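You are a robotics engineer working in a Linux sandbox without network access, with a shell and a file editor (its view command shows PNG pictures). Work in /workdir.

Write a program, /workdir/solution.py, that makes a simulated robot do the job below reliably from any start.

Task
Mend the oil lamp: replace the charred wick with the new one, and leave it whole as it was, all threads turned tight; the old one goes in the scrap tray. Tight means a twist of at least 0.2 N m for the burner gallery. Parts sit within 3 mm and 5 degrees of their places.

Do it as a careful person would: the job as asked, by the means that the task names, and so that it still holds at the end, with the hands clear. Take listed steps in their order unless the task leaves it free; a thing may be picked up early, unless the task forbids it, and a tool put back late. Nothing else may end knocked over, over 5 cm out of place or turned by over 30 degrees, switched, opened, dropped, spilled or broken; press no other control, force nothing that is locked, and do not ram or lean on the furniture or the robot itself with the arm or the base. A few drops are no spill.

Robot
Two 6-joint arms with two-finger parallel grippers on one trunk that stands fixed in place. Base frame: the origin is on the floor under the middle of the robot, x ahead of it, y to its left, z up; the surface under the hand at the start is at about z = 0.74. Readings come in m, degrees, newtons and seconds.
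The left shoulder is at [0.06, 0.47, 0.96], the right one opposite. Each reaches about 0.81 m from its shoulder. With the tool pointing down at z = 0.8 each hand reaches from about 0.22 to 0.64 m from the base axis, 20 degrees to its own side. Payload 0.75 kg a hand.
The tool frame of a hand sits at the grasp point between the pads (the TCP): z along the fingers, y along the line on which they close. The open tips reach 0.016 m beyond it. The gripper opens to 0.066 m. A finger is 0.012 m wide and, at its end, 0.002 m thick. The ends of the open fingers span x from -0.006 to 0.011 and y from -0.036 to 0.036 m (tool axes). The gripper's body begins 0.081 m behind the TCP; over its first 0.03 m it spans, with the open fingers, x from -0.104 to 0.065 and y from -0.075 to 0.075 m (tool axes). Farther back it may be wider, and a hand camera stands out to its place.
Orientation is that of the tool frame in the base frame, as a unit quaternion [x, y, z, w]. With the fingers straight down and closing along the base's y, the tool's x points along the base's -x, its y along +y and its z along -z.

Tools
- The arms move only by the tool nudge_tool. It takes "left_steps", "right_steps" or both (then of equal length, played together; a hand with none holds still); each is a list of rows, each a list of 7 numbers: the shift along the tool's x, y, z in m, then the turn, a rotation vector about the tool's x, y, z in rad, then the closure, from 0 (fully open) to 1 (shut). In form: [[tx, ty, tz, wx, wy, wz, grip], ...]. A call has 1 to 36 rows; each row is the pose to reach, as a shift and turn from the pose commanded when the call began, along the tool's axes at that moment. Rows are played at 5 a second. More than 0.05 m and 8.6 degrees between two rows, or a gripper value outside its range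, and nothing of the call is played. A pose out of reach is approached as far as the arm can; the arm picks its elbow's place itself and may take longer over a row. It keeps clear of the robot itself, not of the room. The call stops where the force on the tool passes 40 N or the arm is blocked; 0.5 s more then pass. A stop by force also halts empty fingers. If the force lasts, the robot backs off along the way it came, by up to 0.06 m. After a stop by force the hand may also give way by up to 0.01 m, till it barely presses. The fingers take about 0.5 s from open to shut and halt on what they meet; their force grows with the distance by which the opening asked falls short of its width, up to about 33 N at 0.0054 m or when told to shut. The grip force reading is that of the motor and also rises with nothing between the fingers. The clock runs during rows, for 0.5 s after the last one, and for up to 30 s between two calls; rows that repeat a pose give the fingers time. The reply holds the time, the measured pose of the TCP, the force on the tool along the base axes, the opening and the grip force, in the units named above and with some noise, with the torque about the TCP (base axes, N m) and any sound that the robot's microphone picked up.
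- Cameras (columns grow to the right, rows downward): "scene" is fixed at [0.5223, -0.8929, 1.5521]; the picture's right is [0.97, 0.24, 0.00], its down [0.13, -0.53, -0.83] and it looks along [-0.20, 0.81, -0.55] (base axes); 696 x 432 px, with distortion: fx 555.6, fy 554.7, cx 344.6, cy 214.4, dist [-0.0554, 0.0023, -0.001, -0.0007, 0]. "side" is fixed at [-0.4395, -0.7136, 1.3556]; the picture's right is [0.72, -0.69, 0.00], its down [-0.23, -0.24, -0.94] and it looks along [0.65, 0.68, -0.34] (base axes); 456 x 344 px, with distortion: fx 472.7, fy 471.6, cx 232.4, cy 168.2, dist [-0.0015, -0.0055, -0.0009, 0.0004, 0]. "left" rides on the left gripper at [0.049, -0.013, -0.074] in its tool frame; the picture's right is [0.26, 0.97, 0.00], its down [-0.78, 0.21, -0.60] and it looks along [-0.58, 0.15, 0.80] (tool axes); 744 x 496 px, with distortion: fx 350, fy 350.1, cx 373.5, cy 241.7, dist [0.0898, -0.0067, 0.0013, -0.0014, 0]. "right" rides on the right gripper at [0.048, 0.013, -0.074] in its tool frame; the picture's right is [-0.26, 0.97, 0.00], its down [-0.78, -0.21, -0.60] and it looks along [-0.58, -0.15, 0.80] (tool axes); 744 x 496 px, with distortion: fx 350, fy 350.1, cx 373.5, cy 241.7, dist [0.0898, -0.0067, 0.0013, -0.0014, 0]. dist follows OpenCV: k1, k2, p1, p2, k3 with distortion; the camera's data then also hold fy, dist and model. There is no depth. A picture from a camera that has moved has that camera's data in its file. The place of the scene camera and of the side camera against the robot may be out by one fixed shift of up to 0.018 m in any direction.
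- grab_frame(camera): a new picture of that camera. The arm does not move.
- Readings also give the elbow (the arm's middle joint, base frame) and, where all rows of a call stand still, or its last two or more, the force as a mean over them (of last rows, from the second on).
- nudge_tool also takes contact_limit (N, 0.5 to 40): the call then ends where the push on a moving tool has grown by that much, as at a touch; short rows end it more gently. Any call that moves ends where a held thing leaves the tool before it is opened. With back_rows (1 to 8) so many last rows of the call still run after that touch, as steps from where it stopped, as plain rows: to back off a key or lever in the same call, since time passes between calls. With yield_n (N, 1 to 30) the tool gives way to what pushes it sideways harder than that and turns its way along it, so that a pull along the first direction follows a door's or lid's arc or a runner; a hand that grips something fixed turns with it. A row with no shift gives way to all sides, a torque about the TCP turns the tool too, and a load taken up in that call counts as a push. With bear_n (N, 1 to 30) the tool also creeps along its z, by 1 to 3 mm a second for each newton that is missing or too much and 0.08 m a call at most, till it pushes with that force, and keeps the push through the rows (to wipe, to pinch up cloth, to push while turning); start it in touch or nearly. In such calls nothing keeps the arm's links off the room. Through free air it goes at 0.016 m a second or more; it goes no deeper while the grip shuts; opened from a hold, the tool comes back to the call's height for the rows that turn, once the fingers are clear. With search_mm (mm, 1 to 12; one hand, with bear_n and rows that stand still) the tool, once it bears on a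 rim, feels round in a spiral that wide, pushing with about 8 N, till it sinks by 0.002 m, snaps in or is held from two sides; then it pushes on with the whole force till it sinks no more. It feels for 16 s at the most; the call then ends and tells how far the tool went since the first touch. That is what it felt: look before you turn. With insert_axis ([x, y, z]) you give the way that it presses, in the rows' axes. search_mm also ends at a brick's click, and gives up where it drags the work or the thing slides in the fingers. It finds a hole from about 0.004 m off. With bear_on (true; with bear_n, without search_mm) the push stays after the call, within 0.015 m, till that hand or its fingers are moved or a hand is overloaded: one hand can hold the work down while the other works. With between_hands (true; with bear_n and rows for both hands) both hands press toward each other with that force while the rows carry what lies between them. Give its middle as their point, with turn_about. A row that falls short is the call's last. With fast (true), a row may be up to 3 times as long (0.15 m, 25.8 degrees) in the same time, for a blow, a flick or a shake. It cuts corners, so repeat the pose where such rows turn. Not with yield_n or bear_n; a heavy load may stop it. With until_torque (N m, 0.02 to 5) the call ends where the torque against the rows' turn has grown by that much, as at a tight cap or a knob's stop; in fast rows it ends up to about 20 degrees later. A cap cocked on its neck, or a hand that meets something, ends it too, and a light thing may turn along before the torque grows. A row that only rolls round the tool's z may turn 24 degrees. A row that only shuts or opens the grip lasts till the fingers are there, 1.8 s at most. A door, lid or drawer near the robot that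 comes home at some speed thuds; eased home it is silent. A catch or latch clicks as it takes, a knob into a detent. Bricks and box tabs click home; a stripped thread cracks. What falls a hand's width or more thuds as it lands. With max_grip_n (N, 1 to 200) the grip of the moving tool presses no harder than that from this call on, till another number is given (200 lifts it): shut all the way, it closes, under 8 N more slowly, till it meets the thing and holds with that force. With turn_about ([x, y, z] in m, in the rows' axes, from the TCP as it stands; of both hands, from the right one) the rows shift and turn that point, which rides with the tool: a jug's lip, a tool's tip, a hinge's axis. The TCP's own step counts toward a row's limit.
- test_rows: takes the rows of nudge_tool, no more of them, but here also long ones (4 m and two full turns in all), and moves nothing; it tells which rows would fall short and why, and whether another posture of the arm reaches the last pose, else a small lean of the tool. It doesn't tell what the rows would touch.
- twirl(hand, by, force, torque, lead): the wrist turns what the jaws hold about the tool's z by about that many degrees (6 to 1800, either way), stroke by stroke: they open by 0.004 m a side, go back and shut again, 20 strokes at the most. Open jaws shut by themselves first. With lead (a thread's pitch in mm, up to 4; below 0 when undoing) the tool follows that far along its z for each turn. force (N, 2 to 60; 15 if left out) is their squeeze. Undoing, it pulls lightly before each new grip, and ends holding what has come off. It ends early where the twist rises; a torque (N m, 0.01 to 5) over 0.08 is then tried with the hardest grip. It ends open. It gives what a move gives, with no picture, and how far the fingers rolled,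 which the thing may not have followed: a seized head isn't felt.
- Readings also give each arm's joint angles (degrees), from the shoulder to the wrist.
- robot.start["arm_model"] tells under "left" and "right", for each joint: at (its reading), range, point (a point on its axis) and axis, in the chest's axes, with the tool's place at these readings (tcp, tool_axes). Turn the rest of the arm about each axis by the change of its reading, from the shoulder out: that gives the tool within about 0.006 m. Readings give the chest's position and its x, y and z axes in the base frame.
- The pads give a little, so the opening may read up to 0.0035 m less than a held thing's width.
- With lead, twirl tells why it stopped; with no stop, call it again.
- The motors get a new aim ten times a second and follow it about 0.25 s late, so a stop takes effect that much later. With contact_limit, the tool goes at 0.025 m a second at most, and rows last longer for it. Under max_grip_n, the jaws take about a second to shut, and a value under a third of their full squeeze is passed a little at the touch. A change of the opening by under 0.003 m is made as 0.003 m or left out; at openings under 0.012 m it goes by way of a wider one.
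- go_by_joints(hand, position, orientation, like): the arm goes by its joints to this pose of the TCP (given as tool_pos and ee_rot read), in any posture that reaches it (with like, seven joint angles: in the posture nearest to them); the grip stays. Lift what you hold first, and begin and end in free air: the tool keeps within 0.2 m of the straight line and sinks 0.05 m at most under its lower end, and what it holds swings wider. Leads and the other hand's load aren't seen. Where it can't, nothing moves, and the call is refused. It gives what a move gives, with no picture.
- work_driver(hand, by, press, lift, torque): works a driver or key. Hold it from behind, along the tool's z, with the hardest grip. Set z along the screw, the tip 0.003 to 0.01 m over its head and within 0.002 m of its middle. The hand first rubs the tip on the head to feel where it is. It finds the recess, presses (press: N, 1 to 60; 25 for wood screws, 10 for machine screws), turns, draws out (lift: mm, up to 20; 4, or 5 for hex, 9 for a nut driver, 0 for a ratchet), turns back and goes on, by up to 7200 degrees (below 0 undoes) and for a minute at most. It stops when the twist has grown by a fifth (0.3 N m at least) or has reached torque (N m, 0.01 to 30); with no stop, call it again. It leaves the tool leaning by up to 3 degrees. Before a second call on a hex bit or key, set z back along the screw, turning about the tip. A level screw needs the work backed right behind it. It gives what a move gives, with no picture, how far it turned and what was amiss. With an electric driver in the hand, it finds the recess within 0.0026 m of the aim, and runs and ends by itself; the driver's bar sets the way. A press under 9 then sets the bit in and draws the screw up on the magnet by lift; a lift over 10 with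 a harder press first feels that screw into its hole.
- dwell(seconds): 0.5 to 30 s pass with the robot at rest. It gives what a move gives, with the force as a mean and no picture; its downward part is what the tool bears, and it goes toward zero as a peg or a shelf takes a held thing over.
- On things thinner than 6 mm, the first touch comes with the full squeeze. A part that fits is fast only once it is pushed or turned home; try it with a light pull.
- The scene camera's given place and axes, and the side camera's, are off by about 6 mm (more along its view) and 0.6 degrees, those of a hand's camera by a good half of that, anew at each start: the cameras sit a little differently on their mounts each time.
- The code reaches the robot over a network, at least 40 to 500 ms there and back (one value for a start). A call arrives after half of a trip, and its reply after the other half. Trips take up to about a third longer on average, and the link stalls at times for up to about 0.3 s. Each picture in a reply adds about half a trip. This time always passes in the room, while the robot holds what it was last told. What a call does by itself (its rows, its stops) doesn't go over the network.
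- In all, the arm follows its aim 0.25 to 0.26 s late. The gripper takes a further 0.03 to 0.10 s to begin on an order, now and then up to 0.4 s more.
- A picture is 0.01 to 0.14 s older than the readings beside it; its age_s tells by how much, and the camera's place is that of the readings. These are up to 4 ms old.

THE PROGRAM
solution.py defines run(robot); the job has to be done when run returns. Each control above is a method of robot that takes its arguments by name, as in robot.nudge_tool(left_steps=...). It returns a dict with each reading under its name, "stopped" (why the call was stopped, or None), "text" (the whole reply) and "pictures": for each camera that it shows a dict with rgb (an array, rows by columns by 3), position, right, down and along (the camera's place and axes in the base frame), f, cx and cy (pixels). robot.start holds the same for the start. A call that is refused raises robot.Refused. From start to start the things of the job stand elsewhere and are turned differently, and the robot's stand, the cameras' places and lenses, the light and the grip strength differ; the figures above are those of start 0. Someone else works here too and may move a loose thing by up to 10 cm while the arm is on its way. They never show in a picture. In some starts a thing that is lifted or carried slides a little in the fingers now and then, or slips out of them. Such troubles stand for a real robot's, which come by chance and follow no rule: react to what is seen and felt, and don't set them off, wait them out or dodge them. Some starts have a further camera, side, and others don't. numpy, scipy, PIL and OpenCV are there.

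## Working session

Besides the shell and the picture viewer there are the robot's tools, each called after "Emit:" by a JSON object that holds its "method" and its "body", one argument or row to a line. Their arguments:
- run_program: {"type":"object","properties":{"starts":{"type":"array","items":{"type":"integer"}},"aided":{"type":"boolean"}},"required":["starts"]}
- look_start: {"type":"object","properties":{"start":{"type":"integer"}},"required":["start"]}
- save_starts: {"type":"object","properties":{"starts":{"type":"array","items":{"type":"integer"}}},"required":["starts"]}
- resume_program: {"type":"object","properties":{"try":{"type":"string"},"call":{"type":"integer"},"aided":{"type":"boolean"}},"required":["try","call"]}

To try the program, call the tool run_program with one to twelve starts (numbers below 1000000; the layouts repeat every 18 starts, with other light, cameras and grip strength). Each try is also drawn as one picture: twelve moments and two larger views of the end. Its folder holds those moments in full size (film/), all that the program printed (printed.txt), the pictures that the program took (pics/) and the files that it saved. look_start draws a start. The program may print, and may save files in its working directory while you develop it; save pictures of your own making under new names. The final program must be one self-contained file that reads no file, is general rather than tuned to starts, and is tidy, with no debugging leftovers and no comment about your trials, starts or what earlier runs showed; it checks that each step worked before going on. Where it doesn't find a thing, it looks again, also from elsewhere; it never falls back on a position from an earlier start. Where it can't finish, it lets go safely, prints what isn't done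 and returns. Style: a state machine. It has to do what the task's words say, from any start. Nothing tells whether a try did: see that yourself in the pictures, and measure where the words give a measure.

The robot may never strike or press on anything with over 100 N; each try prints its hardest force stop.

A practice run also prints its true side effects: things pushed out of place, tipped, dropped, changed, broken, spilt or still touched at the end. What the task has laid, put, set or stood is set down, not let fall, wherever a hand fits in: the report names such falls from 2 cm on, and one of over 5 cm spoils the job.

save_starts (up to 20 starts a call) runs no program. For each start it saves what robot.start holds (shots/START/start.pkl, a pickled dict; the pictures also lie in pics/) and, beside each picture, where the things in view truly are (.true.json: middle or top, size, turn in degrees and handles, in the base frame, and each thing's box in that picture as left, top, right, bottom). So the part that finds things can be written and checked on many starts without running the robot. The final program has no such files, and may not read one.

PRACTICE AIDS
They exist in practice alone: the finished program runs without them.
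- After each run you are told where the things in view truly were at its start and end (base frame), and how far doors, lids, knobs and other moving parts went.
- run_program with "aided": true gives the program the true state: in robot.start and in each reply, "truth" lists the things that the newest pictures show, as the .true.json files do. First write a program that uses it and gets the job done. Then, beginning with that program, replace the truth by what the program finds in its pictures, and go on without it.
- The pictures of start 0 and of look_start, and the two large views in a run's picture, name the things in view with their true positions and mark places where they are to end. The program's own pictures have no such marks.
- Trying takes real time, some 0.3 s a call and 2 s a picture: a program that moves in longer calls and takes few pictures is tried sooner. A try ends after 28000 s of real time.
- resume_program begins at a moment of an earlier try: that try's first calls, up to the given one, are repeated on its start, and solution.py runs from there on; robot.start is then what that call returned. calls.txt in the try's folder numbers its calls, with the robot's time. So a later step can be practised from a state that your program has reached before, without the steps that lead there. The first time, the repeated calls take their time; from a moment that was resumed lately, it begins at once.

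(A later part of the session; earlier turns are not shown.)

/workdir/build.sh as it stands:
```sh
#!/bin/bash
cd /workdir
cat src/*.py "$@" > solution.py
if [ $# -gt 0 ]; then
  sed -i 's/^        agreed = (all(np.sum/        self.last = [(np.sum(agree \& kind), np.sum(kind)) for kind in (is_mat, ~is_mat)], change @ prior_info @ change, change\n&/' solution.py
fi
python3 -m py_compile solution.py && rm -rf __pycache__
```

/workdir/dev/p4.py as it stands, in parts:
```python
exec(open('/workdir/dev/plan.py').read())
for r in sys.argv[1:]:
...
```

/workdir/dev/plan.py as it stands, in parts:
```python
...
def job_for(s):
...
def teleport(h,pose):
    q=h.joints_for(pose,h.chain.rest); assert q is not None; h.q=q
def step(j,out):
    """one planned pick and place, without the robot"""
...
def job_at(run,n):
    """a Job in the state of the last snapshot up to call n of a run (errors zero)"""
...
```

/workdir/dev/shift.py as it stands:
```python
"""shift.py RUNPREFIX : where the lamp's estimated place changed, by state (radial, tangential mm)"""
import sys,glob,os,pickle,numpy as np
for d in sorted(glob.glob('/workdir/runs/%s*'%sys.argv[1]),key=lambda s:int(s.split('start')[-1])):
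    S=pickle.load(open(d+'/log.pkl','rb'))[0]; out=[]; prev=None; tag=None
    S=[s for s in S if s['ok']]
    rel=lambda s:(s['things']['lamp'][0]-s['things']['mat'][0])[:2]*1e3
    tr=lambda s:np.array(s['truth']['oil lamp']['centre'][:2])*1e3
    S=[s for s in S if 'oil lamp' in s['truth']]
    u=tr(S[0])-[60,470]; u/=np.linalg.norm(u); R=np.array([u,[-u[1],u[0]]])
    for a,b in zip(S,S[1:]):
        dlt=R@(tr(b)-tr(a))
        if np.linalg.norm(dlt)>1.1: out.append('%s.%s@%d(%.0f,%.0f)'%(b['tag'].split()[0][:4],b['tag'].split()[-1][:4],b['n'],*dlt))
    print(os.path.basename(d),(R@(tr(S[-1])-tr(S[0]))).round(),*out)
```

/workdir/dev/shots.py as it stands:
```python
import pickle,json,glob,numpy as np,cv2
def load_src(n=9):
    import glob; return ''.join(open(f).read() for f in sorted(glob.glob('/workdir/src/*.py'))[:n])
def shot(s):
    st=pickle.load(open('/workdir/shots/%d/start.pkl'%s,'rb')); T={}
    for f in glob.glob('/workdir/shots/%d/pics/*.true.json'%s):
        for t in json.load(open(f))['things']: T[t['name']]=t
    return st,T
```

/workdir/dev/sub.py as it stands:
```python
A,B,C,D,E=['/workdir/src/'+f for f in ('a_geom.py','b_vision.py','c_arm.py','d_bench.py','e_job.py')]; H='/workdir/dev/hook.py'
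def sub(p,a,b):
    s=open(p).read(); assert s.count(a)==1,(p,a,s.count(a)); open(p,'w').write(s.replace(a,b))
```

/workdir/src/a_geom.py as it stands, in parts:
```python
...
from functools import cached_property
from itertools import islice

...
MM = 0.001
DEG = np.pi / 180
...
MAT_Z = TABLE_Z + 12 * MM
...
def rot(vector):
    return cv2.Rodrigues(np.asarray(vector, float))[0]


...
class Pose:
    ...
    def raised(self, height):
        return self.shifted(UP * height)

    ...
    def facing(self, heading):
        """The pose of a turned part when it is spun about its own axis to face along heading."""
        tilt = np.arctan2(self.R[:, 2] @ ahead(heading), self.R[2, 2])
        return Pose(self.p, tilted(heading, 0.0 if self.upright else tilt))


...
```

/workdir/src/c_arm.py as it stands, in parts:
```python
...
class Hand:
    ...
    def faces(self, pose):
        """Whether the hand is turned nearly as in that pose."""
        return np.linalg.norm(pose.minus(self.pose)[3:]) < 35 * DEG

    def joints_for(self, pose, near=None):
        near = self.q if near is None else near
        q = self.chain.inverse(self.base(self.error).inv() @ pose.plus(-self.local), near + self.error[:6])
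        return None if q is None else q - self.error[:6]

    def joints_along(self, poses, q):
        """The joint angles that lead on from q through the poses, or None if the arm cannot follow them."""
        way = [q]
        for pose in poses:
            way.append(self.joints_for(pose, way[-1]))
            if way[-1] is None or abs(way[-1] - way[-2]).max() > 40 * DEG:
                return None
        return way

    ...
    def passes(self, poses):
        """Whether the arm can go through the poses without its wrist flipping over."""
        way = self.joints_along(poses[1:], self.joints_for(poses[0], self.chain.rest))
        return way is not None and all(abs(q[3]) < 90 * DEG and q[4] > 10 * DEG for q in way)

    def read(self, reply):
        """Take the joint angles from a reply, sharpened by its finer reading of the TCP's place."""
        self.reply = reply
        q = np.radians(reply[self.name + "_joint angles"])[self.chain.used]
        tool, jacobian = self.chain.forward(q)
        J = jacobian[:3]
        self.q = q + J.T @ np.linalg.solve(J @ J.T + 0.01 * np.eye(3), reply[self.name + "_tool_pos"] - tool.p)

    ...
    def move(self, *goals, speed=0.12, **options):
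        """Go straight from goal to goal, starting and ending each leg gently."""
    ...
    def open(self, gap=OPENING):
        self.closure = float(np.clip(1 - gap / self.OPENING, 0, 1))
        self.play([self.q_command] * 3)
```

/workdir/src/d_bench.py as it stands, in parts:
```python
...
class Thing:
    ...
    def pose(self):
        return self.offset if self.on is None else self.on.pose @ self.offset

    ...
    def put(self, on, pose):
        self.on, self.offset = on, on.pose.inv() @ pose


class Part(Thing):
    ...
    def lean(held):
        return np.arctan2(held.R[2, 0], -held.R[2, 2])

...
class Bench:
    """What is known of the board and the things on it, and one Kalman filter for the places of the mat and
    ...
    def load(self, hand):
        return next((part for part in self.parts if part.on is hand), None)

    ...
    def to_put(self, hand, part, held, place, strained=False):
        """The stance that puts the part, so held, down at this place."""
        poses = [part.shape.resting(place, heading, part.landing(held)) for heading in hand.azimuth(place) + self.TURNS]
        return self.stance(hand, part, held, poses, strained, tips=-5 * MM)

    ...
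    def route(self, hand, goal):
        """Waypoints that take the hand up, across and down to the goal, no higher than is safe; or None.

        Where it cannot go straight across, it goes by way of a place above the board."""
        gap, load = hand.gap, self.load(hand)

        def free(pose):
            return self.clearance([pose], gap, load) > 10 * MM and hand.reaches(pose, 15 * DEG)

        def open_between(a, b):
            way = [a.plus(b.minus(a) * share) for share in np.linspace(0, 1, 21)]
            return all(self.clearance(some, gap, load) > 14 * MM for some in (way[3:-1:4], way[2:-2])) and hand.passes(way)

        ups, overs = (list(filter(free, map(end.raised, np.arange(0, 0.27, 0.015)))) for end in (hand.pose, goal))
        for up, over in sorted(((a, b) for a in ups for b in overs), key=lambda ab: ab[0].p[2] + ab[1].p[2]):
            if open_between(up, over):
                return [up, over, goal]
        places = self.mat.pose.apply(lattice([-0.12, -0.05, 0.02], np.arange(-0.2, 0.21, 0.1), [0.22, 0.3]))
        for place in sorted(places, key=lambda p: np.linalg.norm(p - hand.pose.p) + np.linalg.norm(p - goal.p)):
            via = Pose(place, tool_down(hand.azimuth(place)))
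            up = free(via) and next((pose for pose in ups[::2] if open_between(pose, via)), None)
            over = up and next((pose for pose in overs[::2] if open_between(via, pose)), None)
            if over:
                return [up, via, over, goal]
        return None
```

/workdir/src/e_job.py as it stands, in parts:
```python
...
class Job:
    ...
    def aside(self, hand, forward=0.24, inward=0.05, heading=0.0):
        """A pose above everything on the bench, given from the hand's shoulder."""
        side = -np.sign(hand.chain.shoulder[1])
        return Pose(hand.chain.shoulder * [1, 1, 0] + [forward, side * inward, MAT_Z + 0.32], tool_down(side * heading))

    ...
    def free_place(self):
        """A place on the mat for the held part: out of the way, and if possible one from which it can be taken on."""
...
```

Emit:
{"method": "run_program", "body": {
  "starts": [90,91,93,95,97,98,99,100],
  "aided": true
}}

```text
start 90: the simulator could not run this start; take another

start 91: the program ran to its end; ended at 810 s after 445 calls; force stops 0; side effects: none; picture: runs/037_start91/film.png
truly, at the start (base frame, m): new wick middle [0.387, -0.025, 0.772], turned -8.0 degrees; wick tube middle [0.36, 0.125, 0.862], turned -90.0 degrees; flame spreader middle [0.36, 0.125, 0.882], turned -90.0 degrees; lamp chimney middle [0.36, 0.125, 0.926], turned -90.0 degrees; burner gallery middle [0.36, 0.125, 0.856], turned -90.0 degrees; charred wick middle [0.36, 0.125, 0.864], turned -90.0 degrees; lamp scrap top [0.39, -0.125, 0.756], turned -90.0 degrees; oil lamp middle [0.36, 0.125, 0.816], turned -90.0 degrees; scrap tray middle [0.39, -0.125, 0.761], turned -90.0 degrees; parts board middle [0.32, 0.125, 0.746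], turned -90.0 degrees; leaflet middle [0.589, 0.104, 0.873], turned -88.0 degrees
truly, at the end (base frame, m): new wick middle [0.356, 0.127, 0.864], turned 7.0 degrees; wick tube middle [0.356, 0.127, 0.862], turned -89.0 degrees; flame spreader middle [0.357, 0.128, 0.882], turned -90.0 degrees; lamp chimney middle [0.357, 0.128, 0.926], turned 162.0 degrees; burner gallery middle [0.356, 0.128, 0.856], turned 9.0 degrees; charred wick middle [0.393, -0.125, 0.776], turned -114.0 degrees; lamp scrap top [0.39, -0.125, 0.756], turned -90.0 degrees; oil lamp middle [0.356, 0.128, 0.816], turned -91.0 degrees; parts board middle [0.32, 0.125, 0.746], turned -90.0 degrees; scrap tray middle [0.39, -0.125, 0.761], turned -90.0 degrees
DROPPED chimney call 35
set_down: the left arm was stopped: the held thing left the tool
DROPPED chimney call 61
set_down: the left arm was stopped: the held thing left the tool
grasp: the new wick is not where it was
calls 445 time 809.6 cpu 78

start 93: the program ran to its end; ended at 397 s after 145 calls; force stops 0; side effects: none; picture: runs/037_start93/film.png
truly, at the start (base frame, m): new wick middle [0.318, 0.002, 0.772], turned 93.0 degrees; wick tube middle [0.36, 0.125, 0.862], turned -90.0 degrees; flame spreader middle [0.36, 0.125, 0.882], turned -90.0 degrees; lamp chimney middle [0.36, 0.125, 0.926], turned -90.0 degrees; burner gallery middle [0.36, 0.125, 0.856], turned -90.0 degrees; charred wick middle [0.36, 0.125, 0.864], turned -90.0 degrees; lamp scrap top [0.355, -0.096, 0.756], turned 178.0 degrees; scrap tray middle [0.355, -0.096, 0.761], turned 178.0 degrees; oil lamp middle [0.36, 0.125, 0.816], turned -90.0 degrees; parts board middle [0.32, 0.125, 0.746], turned -90.0 degrees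; leaflet middle [0.597, 0.102, 0.873], turned -88.0 degrees
truly, at the end (base frame, m): new wick middle [0.318, 0.002, 0.772], turned 93.0 degrees; wick tube middle [0.36, 0.125, 0.862], turned -90.0 degrees; flame spreader middle [0.36, 0.125, 0.882], turned -90.0 degrees; lamp chimney middle [0.335, 0.248, 0.822], turned 70.0 degrees; burner gallery middle [0.36, 0.125, 0.856], turned -90.0 degrees; charred wick middle [0.36, 0.125, 0.864], turned -90.0 degrees; lamp scrap top [0.355, -0.096, 0.756], turned 178.0 degrees; oil lamp middle [0.36, 0.125, 0.816], turned -90.0 degrees; parts board middle [0.32, 0.125, 0.746], turned -90.0 degrees
DROPPED chimney call 36
set_down: the left arm was stopped: the held thing left the tool
DROPPED chimney call 64
set_down: the left arm was stopped: the held thing left the tool
set_down: a pose is out of the left arm's reach
set_down: a pose is out of the left arm's reach
set_down: a pose is out of the left arm's reach
set_down: a pose is out of the left arm's reach
set_down: a pose is out of the left arm's reach
not done: the charred wick is not in its place
not done: the new wick is not in its place
not done: the chimney is not in its place
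calls 145 time 397.3 cpu 128

start 95: the program ran to its end; ended at 720 s after 422 calls; force stops 0; side effects: none; picture: runs/037_start95/film.png
truly, at the start (base frame, m): new wick middle [0.338, 0.0, 0.772], turned -61.0 degrees; wick tube middle [0.36, 0.125, 0.862], turned -90.0 degrees; flame spreader middle [0.36, 0.125, 0.882], turned -90.0 degrees; lamp chimney middle [0.36, 0.125, 0.926], turned -90.0 degrees; burner gallery middle [0.36, 0.125, 0.856], turned -90.0 degrees; charred wick middle [0.36, 0.125, 0.864], turned -90.0 degrees; lamp scrap top [0.39, -0.125, 0.756], turned -90.0 degrees; oil lamp middle [0.36, 0.125, 0.816], turned -90.0 degrees; scrap tray middle [0.39, -0.125, 0.761], turned -90.0 degrees; parts board middle [0.32, 0.125, 0.746], turned -90.0 degrees; leaflet middle [0.593, 0.027, 0.873], turned -92.0 degrees
truly, at the end (base frame, m): new wick middle [0.36, 0.124, 0.864], turned -52.0 degrees; wick tube middle [0.36, 0.124, 0.862], turned -89.0 degrees; flame spreader middle [0.36, 0.124, 0.882], turned -90.0 degrees; lamp chimney middle [0.359, 0.125, 0.926], turned -91.0 degrees; burner gallery middle [0.359, 0.125, 0.856], turned 36.0 degrees; charred wick middle [0.39, -0.122, 0.776], turned -119.0 degrees; lamp scrap top [0.39, -0.125, 0.756], turned -90.0 degrees; oil lamp middle [0.359, 0.125, 0.816], turned -90.0 degrees; parts board middle [0.32, 0.125, 0.746], turned -90.0 degrees; scrap tray middle [0.39, -0.125, 0.761], turned -90.0 degrees
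DROPPED chimney call 383
insert: the left arm was stopped: the held thing left the tool
calls 422 time 719.7 cpu 47

start 97: the program ran to its end; ended at 898 s after 458 calls; force stops 0; side effects: none; picture: runs/037_start97/film.png
truly, at the start (base frame, m): new wick middle [0.395, 0.001, 0.772], turned 20.0 degrees; wick tube middle [0.36, 0.125, 0.862], turned -90.0 degrees; flame spreader middle [0.36, 0.125, 0.882], turned -90.0 degrees; lamp chimney middle [0.36, 0.125, 0.926], turned -90.0 degrees; burner gallery middle [0.36, 0.125, 0.856], turned -90.0 degrees; charred wick middle [0.36, 0.125, 0.864], turned -90.0 degrees; lamp scrap top [0.39, -0.125, 0.756], turned -90.0 degrees; oil lamp middle [0.36, 0.125, 0.816], turned -90.0 degrees; parts board middle [0.32, 0.125, 0.746], turned -90.0 degrees; scrap tray middle [0.39, -0.125, 0.761], turned -90.0 degrees; leaflet middle [0.595, 0.1, 0.873], turned -88.0 degrees
truly, at the end (base frame, m): new wick middle [0.357, 0.126, 0.864], turned 24.0 degrees; wick tube middle [0.357, 0.125, 0.862], turned -93.0 degrees; flame spreader middle [0.357, 0.126, 0.882], turned -92.0 degrees; lamp chimney middle [0.356, 0.127, 0.926], turned -124.0 degrees; burner gallery middle [0.357, 0.126, 0.856], turned 32.0 degrees; charred wick middle [0.39, -0.125, 0.776], turned -117.0 degrees; lamp scrap top [0.39, -0.125, 0.756], turned -90.0 degrees; oil lamp middle [0.357, 0.126, 0.816], turned -91.0 degrees; parts board middle [0.32, 0.125, 0.746], turned -90.0 degrees; scrap tray middle [0.39, -0.125, 0.761], turned -90.0 degrees
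DROPPED chimney call 370
insert: the left arm was stopped: the held thing left the tool
calls 458 time 897.6 cpu 63

start 98: the program ran to its end; ended at 851 s after 443 calls; force stops 0; side effects: none; picture: runs/037_start98/film.png
truly, at the start (base frame, m): new wick middle [0.36, 0.025, 0.772], turned -90.0 degrees; wick tube middle [0.41, 0.175, 0.862], turned -90.0 degrees; flame spreader middle [0.41, 0.175, 0.882], turned -90.0 degrees; lamp chimney middle [0.41, 0.175, 0.926], turned -90.0 degrees; burner gallery middle [0.41, 0.175, 0.856], turned -90.0 degrees; charred wick middle [0.41, 0.175, 0.864], turned -90.0 degrees; lamp scrap top [0.44, -0.075, 0.756], turned -90.0 degrees; scrap tray middle [0.44, -0.075, 0.761], turned -90.0 degrees; oil lamp middle [0.41, 0.175, 0.816], turned -90.0 degrees; parts board middle [0.37, 0.175, 0.746], turned -90.0 degrees; leaflet middle [0.647, 0.093, 0.873], turned -91.0 degrees
truly, at the end (base frame, m): new wick middle [0.4, 0.186, 0.864], turned -81.0 degrees; wick tube middle [0.399, 0.185, 0.862], turned -41.0 degrees; flame spreader middle [0.4, 0.185, 0.882], turned -98.0 degrees; lamp chimney middle [0.4, 0.185, 0.926], turned -175.0 degrees; burner gallery middle [0.399, 0.186, 0.856], turned 13.0 degrees; charred wick middle [0.444, -0.074, 0.776], turned -111.0 degrees; lamp scrap top [0.44, -0.075, 0.756], turned -90.0 degrees; oil lamp middle [0.399, 0.186, 0.816], turned -88.0 degrees; parts board middle [0.37, 0.175, 0.746], turned -90.0 degrees
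DROPPED chimney call 35
lift: the left arm was stopped: the held thing left the tool
DROPPED chimney call 400
insert: the left arm was stopped: the held thing left the tool
calls 443 time 851.3 cpu 78

start 99: the program ran to its end; ended at 917 s after 410 calls; force stops 0; side effects: none; picture: runs/037_start99/film.png
truly, at the start (base frame, m): new wick middle [0.304, 0.014, 0.772], turned 165.0 degrees; wick tube middle [0.36, 0.125, 0.862], turned -90.0 degrees; flame spreader middle [0.36, 0.125, 0.882], turned -90.0 degrees; lamp chimney middle [0.36, 0.125, 0.926], turned -90.0 degrees; burner gallery middle [0.36, 0.125, 0.856], turned -90.0 degrees; charred wick middle [0.36, 0.125, 0.864], turned -90.0 degrees; lamp scrap top [0.355, -0.108, 0.756], turned -43.0 degrees; scrap tray middle [0.355, -0.108, 0.761], turned -43.0 degrees; oil lamp middle [0.36, 0.125, 0.816], turned -90.0 degrees; parts board middle [0.32, 0.125, 0.746], turned -90.0 degrees; leaflet middle [0.593, 0.09, 0.873], turned -91.0 degrees
truly, at the end (base frame, m): new wick middle [0.359, 0.124, 0.864], turned 179.0 degrees; wick tube middle [0.359, 0.123, 0.862], turned -89.0 degrees; flame spreader middle [0.359, 0.124, 0.882], turned -87.0 degrees; lamp chimney middle [0.359, 0.124, 0.926], turned -93.0 degrees; burner gallery middle [0.359, 0.124, 0.856], turned 50.0 degrees; charred wick middle [0.354, -0.111, 0.776], turned -104.0 degrees; lamp scrap top [0.355, -0.108, 0.756], turned -43.0 degrees; oil lamp middle [0.359, 0.124, 0.816], turned -89.0 degrees; parts board middle [0.32, 0.125, 0.746], turned -90.0 degrees; scrap tray middle [0.355, -0.108, 0.761], turned -43.0 degrees
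DROPPED chimney call 36
lift: the left arm was stopped: the held thing left the tool
calls 410 time 917.1 cpu 57

start 100: the program ran to its end; ended at 1181 s after 519 calls; force stops 0; side effects: none; picture: runs/037_start100/film.png
truly, at the start (base frame, m): new wick middle [0.281, 0.016, 0.772], turned 125.0 degrees; wick tube middle [0.36, 0.125, 0.862], turned -90.0 degrees; flame spreader middle [0.36, 0.125, 0.882], turned -90.0 degrees; lamp chimney middle [0.36, 0.125, 0.926], turned -90.0 degrees; burner gallery middle [0.36, 0.125, 0.856], turned -90.0 degrees; charred wick middle [0.36, 0.125, 0.864], turned -90.0 degrees; lamp scrap top [0.39, -0.125, 0.756], turned -90.0 degrees; scrap tray middle [0.39, -0.125, 0.761], turned -90.0 degrees; oil lamp middle [0.36, 0.125, 0.816], turned -90.0 degrees; parts board middle [0.32, 0.125, 0.746], turned -90.0 degrees; leaflet middle [0.585, 0.063, 0.873], turned -89.0 degrees
truly, at the end (base frame, m): new wick middle [0.359, 0.125, 0.864], turned 139.0 degrees; wick tube middle [0.359, 0.124, 0.862], turned -76.0 degrees; flame spreader middle [0.358, 0.125, 0.882], turned -106.0 degrees; lamp chimney middle [0.359, 0.126, 0.926], turned 56.0 degrees; burner gallery middle [0.359, 0.125, 0.856], turned 34.0 degrees; charred wick middle [0.391, -0.127, 0.776], turned -117.0 degrees; lamp scrap top [0.39, -0.125, 0.756], turned -90.0 degrees; oil lamp middle [0.359, 0.125, 0.816], turned -91.0 degrees; parts board middle [0.32, 0.125, 0.746], turned -90.0 degrees; scrap tray middle [0.39, -0.125, 0.761], turned -90.0 degrees
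DROPPED chimney call 43
set_down: the left arm was stopped: the held thing left the tool
DROPPED chimney call 82
set_down: the left arm was stopped: the held thing left the tool
calls 519 time 1180.5 cpu 188
```

```bash
cd /workdir; n=$(grep "out of the left" runs/037_start93/log.txt | head -1 | awk '{print $1}'); W=150 dev/lg 037_start93 $((n-12)) $((n+5)) | grep -v ' cal ' | cut -c1-140; python3 dev/shift.py 037; python3 dev/stats.py 037
```

```text
 91 279 go z 90.3 off [-0.83 0.50 -0.46] 0.28 W [-2.97 -0.91 1.30 0.07 -0.03 0.06] gap 49.7 
 92 281 go z 90.4 off [-0.79 0.20 -0.44] 0.18 W [-1.40 -0.13 -1.06 -0.05 0.00 -0.01] gap 49.7 
 93 283 go z 78.3 off [-1.01 0.14 0.22] 0.21 W [1.40 0.32 1.94 -0.08 0.05 -0.06] gap 49.7 
 94 284 go z 65.4 off [-0.73 -0.08 -0.47] 0.10 W [-2.51 -0.58 1.98 -0.08 0.04 -0.09] gap 49.7 
 95 286 go z 53.3 off [0.28 0.53 -0.25] 0.20 W [-2.59 -0.22 2.17 -0.04 0.01 -0.03] gap 49.7 
 96 288 go z 41.5 off [-0.80 0.23 0.19] 0.10 W [-2.12 -0.42 2.53 -0.05 0.06 -0.03] gap 49.7 
 97 290 go z 29.1 off [-0.45 0.28 0.05] 0.12 W [-2.62 -0.74 2.25 -0.10 0.01 -0.05] gap 49.7 
 97 290 lower -> False
 98 292 shut gap 38.2 grip 33.1 W [-3.73 -0.69 5.22 0.05 0.04 -0.03]
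 98 292 == lift chimney left lean 53 -> mat
 99 294 go z 43.1 off [-0.34 1.00 -0.91] 0.08 W [3.03 0.78 -4.79 0.15 -0.06 0.06] gap 37.9 
100 294 fit chimney q 0.71 d [0.31 0.20 -2.09] axis [-0.82 56.94] rel lamp [-53.62 147.19 47.99] in tool [87.97 -0.31 76.48] err [-0.62 -69.
100 294 fit chimney q 0.71 d [0.33 0.21 -2.15] axis [-0.83 56.94] rel lamp [-53.60 147.20 47.93] in tool [87.92 -0.33 76.52] err [-0.60 -69.
100 294 == set_down chimney left lean 53 -> mat
102 319 go z 139.7 off [0.06 0.97 -1.61] 0.31 W [-3.68 0.51 0.06 0.08 -0.07 0.08] gap 37.9 
103 319 fit chimney q 0.49 d [-0.19 -1.82 0.31] axis [0.20 0.22] rel lamp [-27.33 117.30 23.15] in tool [86.62 -0.22 77.75] err [-1.33 -1.70
103 319 fit chimney q 0.54 d [0.82 -5.68 1.15] axis [0.07 -0.42] rel lamp [-26.33 113.44 24.00] in tool [83.74 1.36 80.16] err [-0.33 -5.56 
103 319 fit chimney q 0.55 d [0.83 -5.93 1.22] axis [0.03 -0.54] rel lamp [-26.31 113.19 24.07] in tool [83.53 1.41 80.31] err [-0.31 -5.81 
103 319 fit chimney q 0.60 d [0.09 -8.23 1.96] axis [0.64 2.67] rel lamp [-27.93 105.22 25.11] in tool [77.80 1.02 86.18] err [-1.93 -13.78 
103 319 fit chimney q 0.56 d [0.03 -11.62 1.28] axis [-0.03 -0.63] rel lamp [-26.24 113.19 24.12] in tool [83.49 1.48 80.27] err [-0.24 -5.8
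103 319 fit chimney q 0.76 d [1.85 -8.38 3.31] axis [-0.04 9.61] rel lamp [-27.33 97.53 27.32] in tool [71.51 2.77 90.82] err [-1.33 -21.47 
103 319 fit chimney q 0.49 d [-2.64 -16.57 0.68] axis [0.54 -2.10] rel lamp [-27.74 115.81 24.00] in tool [85.02 -0.40 78.47] err [-1.74 -3.
103 319 fit chimney q 0.58 d [3.79 -2.82 2.14] axis [0.19 9.62] rel lamp [-26.81 93.79 27.98] in tool [68.80 3.85 93.31] err [-0.81 -25.21 4
103 319 fit chimney q 0.41 d [0.63 -2.50 -9.27] axis [-1.58 -11.96] rel lamp [-23.02 139.26 15.38] in tool [106.29 0.74 64.59] err [2.98 20.
103 319 fit chimney q 0.43 d [1.04 -1.89 -0.17] axis [4.00 17.61] rel lamp [-31.22 83.81 28.94] in tool [61.70 1.01 101.15] err [-5.22 -35.1
103 319 fit chimney q 0.44 d [-1.44 -10.28 -10.18] axis [-1.46 -13.99] rel lamp [-23.36 142.54 17.16] in tool [106.79 -0.11 60.97] err [2.64
103 319 fit chimney q 0.53 d [-0.82 -2.63 -3.82] axis [-0.08 0.20] rel lamp [-27.96 116.49 9.03] in tool [97.36 -0.64 86.98] err [-1.96 -2.5
103 319 fit chimney q 0.53 d [-0.80 -2.77 4.19] axis [-0.09 0.21] rel lamp [-27.94 116.35 9.03] in tool [97.27 -0.60 87.09] err [-1.94 -2.65
103 319 fit chimney q 0.51 d [-1.68 -3.44 10.82] axis [0.48 -0.58] rel lamp [-28.82 115.68 7.67] in tool [97.88 -1.36 88.55] err [-2.82 -3.3
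103 319 !! Trouble("a pose is out of the left arm's reach")
104 319 WHERE [('new wick', 318, 2, 772, 0), ('wick tube', 360, 125, 862, 0), ('flame spreader', 360, 125, 882, 0), ('lamp chimney', 335, 24
104 319 == recover chimney left lean 53 -> mat
105 327 go z 169.1 off [-0.10 -0.07 -0.01] 0.21 W [-0.13 -0.13 -3.61 0.03 -0.05 0.12] gap 37.9 
105 327 == set_down chimney left lean 53 -> mat
105 327 !! Trouble("a pose is out of the left arm's reach")
106 327 WHERE [('new wick', 318, 2, 772, 0), ('wick tube', 360, 125, 862, 0), ('flame spreader', 360, 125, 882, 0), ('lamp chimney', 336, 24
106 327 == recover chimney left lean 53 -> mat
107 331 go z 197.7 off [-0.95 0.73 -1.42] 0.27 W [-0.03 -0.33 -3.99 0.02 -0.04 0.13] gap 37.9 
107 331 == set_down chimney left lean 53 -> mat
107 331 !! Trouble("a pose is out of the left arm's reach")
108 331 WHERE [('new wick', 318, 2, 772, 0), ('wick tube', 360, 125, 862, 0), ('flame spreader', 360, 125, 882, 0), ('lamp chimney', 335, 24
108 331 == recover chimney left lean 53 -> mat
037_start90 wick:4 tube:4 spre:4 gall:3 T0.40>[0.09, 0.0] chim:0 Fmax 18 badcal 0 trouble 2
037_start91 wick:4 tube:4 spre:4 gall:3 T0.37>[0.05, 0.0] chim:4 Fmax 16 badcal 0 trouble 3
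037_start93 Fmax 9 badcal 3 trouble 7
037_start95 wick:4 tube:4 spre:10 gall:3 T0.36>[0.04, 0.06] chim:0 chim:4 Fmax 21 badcal 0 trouble 1
037_start97 wick:4 tube:4 spre:4 gall:3 T0.40>[0.01, 0.01] chim:0 chim:4 Fmax 21 badcal 5 trouble 1
037_start98 wick:4 tube:4 spre:6 gall:3 T0.39>[0.17, 0.01] chim:0 chim:4 Fmax 16 badcal 1 trouble 2
037_start99 wick:4 tube:4 spre:4 gall:3 T0.36>[0.07, 0.0] chim:4 Fmax 18 badcal 0 trouble 1
037_start100 wick:4 tube:4 spre:4 gall:3 T0.38>[-0.07, 0.03] chim:4 Fmax 19 badcal 1 trouble 2Traceback (most recent call last):
  File "/workdir/dev/shift.py", line 4, in <module>
    S=pickle.load(open(d+'/log.pkl','rb'))[0]; out=[]; prev=None; tag=None
                  ~~~~^^^^^^^^^^^^^^^^^^^
FileNotFoundError: [Errno 2] No such file or directory: '/workdir/runs/037_start90/log.pkl'
```

```bash
cd /workdir && tail -4 runs/037_start90/log.txt | cut -c1-150; ls runs/037_start90; mv runs/037_start90 runs/x037_start90; python3 dev/shift.py 037 | grep 98; python3 - <<'EOF'
exec(open('/workdir/dev/plan.py').read())
j,b,h,rep=job_at('037_start93',103); c=b.chimney; j.part=j.due=c; j.goal=b.mat
c.put(h,Pose(b.lamp.pose.p+np.array([-27.33,97.53,27.32])*MM,rot([-9.6*DEG,0,0])@c.pose.facing(h.pose.heading).R if c.pose.tilt<3*DEG else c.pose.R))
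print('lean',c.lean(c.offset)/DEG,'q',h.q/DEG,'heading',h.pose.heading/DEG)
place=b.lamp.pose.p+np.array([-27,118,0])*MM
for s in (False,True):
    t=b.to_put(h,c,c.offset,place,s)
    if t: print(s,t.p*1e3,t.heading/DEG,h.joints_for(t,h.chain.rest)/DEG,h.joints_for(t),h.faces(t))
place=j.free_place(); t=b.to_put(h,c,c.offset,place) or b.to_put(h,c,c.offset,place,True); print(place*1e3,t.heading/DEG)
for w in b.route(h,t.raised(j.HOVER)): print(w.p*1e3,h.joints_for(w,h.chain.rest)/DEG)
S,log,st=load('037_start93'); print(log[101][2]['left_joint angles'],log[104][2]['left_joint angles'])
EOF
```

```text
486  1640    cal ok  mat 174/176 lamp 108/129 sur 1 dlamp [-0.02  0.02] local [ 0.17  0.06 -0.06] lamp-mat [37.33  0.68] n 1 err 
486  1640        truth [('lamp', 357, 126, 816, -92), ('gallery', 357, 126, 856, 29)]
486  1640    locate chimney best q 0.45 None true [ 12201.00  -5033.00 -60009.00] 98
486  1640    spot chimney False False
log.txt
pics
printed.txt
solution.py
037_start98 [-16.   1.] unsc.gall@94(-2,2) unsc.gall@102(-7,3) tigh.gall@358(-2,-1) tigh.gall@366(-3,-4) tigh.gall@384(-1,0)
lean 43.47215619552736 q [  10.64   11.18  129.26   65.31   61.35 -133.13] heading -98.76649424791489
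False [ 324.86  246.47  867.15] 6.15759593612713 [ 61.34   5.43 137.98 -71.86  41.22 127.04] None False
True [ 324.86  246.47  867.15] 6.15759593612713 [ 61.34   5.43 137.98 -71.86  41.22 127.04] None False
[ 334.34  246.35  752.00] 5.9855249358511875
[ 337.48  255.73  891.13] [  10.64   11.18  129.26   65.31   61.35 -133.13]
[  323.75   246.03  1042.15] [ 61.55 -15.69 120.71 -44.93  62.49  85.36]
[ 323.75  246.03  892.15] [ 61.55   0.87 136.84 -65.98  43.31 119.14]
[10.7, 11.1, 0.0, 129.3, 67.0, 61.1, -130.4] [10.7, 6.6, 0.0, 127.7, 64.2, 63.7, -124.2]
```

```bash
cd /workdir && python3 - <<'EOF'
exec(open('/workdir/dev/sub.py').read())
sub(C,'''        """Whether the arm can go through the poses without its wrist flipping over."""
        way = self.joints_along(poses[1:], self.joints_for(poses[0], self.chain.rest))
        return way is not None and all(abs(q[3]) < 90 * DEG and q[4] > 10 * DEG for q in way)
''','''        """Whether the arm can go through the poses without its wrist whirling or flipping over."""
        way = self.joints_along(poses[1:], self.joints_for(poses[0], self.chain.rest), stride=20 * DEG)
        return way is not None and all(abs(q[3]) < 90 * DEG and q[4] > 10 * DEG for q in way)
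''')
sub(C,"def joints_along(self, poses, q):","def joints_along(self, poses, q, stride=40 * DEG):")
sub(C,"abs(way[-1] - way[-2]).max() > 40 * DEG:","abs(way[-1] - way[-2]).max() > stride:")
EOF
python3 - <<'EOF'
exec(open('/workdir/dev/plan.py').read())
j,b,h,rep=job_at('037_start93',103); c=b.chimney; j.part=j.due=c; j.goal=b.mat
c.put(h,Pose(b.lamp.pose.p+np.array([-27.33,97.53,27.32])*MM,rot([-9.6*DEG,0,0])@c.pose.facing(h.pose.heading).R if c.pose.tilt<3*DEG else c.pose.R))
place=j.free_place(); t=b.to_put(h,c,c.offset,place) or b.to_put(h,c,c.offset,place,True); print(place*1e3,t.heading/DEG)
W=b.route(h,t.raised(j.HOVER))
for w in W: print(w.p*1e3,h.joints_for(w,h.chain.rest)/DEG)
def fol(poses,**k):
    way=h.joints_along(poses,h.q,3.0); print('max step',way and (abs(np.diff(way,axis=0)).max(0)/DEG))
h.follow=fol; h.move(*W)
EOF
n=$(grep "DROPPED" runs/x037_start90/log.txt | tail -1 | awk '{print $1}'); grep 'DROPPED\|WHERE' runs/x037_start90/log.txt | sed "s/WHERE.*\('lamp chimney'[^)]*\).*/\1/"
```

```text
[ 334.34  246.35  752.00] 5.9855249358511875
[ 337.48  255.73  906.13] [  10.64    8.79  128.63   63.86   62.64 -130.04]
[  323.75   246.03  1162.15] [ 61.55 -17.04  98.82 -39.52  79.83  68.91]
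[ 323.75  246.03  892.15] [ 61.55   0.87 136.84 -65.98  43.31 119.14]
max step [  6.69   5.46   4.86  24.65   8.57  32.55]
 31    64 DROPPED chimney foot at [  5.39   7.51 201.89]
 32    64   'lamp chimney', 348, 107, 930, 21
419   814 DROPPED chimney foot at [  5.93  20.52 261.69]
420   814   'lamp chimney', 12201, -5033, -60009, 98
```

```bash
cd /workdir && python3 - <<'EOF'
exec(open('/workdir/dev/sub.py').read())
sub(D,'''        for up, over in sorted(((a, b) for a in ups for b in overs), key=lambda ab: ab[0].p[2] + ab[1].p[2]):
''','''        for up, over in sorted(product(ups, overs), key=lambda ends: sum(end.p[2] ** 2 for end in ends)):
''')
sub(A,"from itertools import islice","from itertools import islice, product")
sub(D,"key=lambda ends: sum(end.p[2] ** 2 for end in ends)","key=lambda ends: np.hypot(*(end.p[2] - MAT_Z for end in ends))")
EOF
cat > dev/p5.py <<'EOF'
exec(open('/workdir/dev/plan.py').read())
_r=Bench.route
def r(b,h,g):
    w=_r(b,h,g); l=b.load(h)
    if w and l and REC: print('  ',l.name,[round(((x@l.offset).p[2]-MAT_Z)*1e3) for x in [h.pose]+w],end='')
    return w
Bench.route=r; REC=1
for s in (0,6):
    j,b=job_for(s); out=[]; teleport(j.hands[1],j.aside(j.hands[1]))
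    while step(j,out) and len(out)<20: pass
    print()
EOF
python3 dev/p5.py; cat > /tmp/cfg.py <<'EOF'

DROP_SEED=23
DROP_P={('chimney',True):0.1,('chimney',False):0.25,('burner gallery',True):0.15,('burner gallery',False):0.15,('flame spreader',True):0.25,('wick tube',True):0.25,('charred wick',True):0.2,('new wick',False):0.2,('wick tube',False):0.2,('flame spreader',False):0.2}
EOF
./build.sh dev/hook.py /tmp/cfg.py dev/x6.py; cp -r src old/src_v9
```

```text
   chimney [161, 161, 160, 25]   chimney [161, 161, 160, 25]   burner gallery [161, 161, 160, 25]   burner gallery [161, 161, 160, 25]   flame spreader [147, 162, 160, 25]   flame spreader [147, 162, 160, 25]   wick tube [147, 162, 160, 25]   wick tube [147, 162, 160, 25]   charred wick [143, 158, 59, 29]   new wick [15, 90, 173, 143]   wick tube [15, 150, 162, 147]   flame spreader [15, 165, 162, 147]   burner gallery [15, 165, 161, 161]   chimney [15, 105, 206, 161]
   chimney [161, 161, 160, 25]   chimney [161, 161, 160, 25]   burner gallery [161, 161, 160, 25]   burner gallery [161, 161, 160, 25]   flame spreader [147, 162, 160, 25]   flame spreader [147, 162, 160, 25]   wick tube [147, 162, 160, 25]   wick tube [147, 162, 160, 25]   charred wick [143, 158, 59, 29]   new wick [15, 75, 173, 143]   wick tube [15, 150, 162, 147]   flame spreader [15, 165, 162, 147]   burner gallery [15, 165, 161, 161]   chimney [15, 105, 206, 161]
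```

```bash
cd /workdir && python3 - <<'EOF'
exec(open('/workdir/dev/sub.py').read())
sub(D,"key=lambda ends: np.hypot(*(end.p[2] - MAT_Z for end in ends))","key=lambda ends: np.sort([end.p[2] for end in ends]) @ [1, 2.5]")
EOF
python3 dev/p5.py | head -1;  ./build.sh dev/hook.py /tmp/cfg.py dev/x6.py; cp src/* old/src_v9/
```

```text
   chimney [161, 161, 160, 25]   chimney [161, 161, 160, 25]   burner gallery [161, 161, 160, 25]   burner gallery [161, 161, 160, 25]   flame spreader [147, 162, 160, 25]   flame spreader [147, 162, 160, 25]   wick tube [147, 162, 160, 25]   wick tube [147, 162, 160, 25]   charred wick [143, 158, 59, 29]   new wick [15, 120, 158, 143]   wick tube [15, 150, 162, 147]   flame spreader [15, 165, 162, 147]   burner gallery [15, 165, 161, 161]   chimney [15, 165, 161, 161]
```

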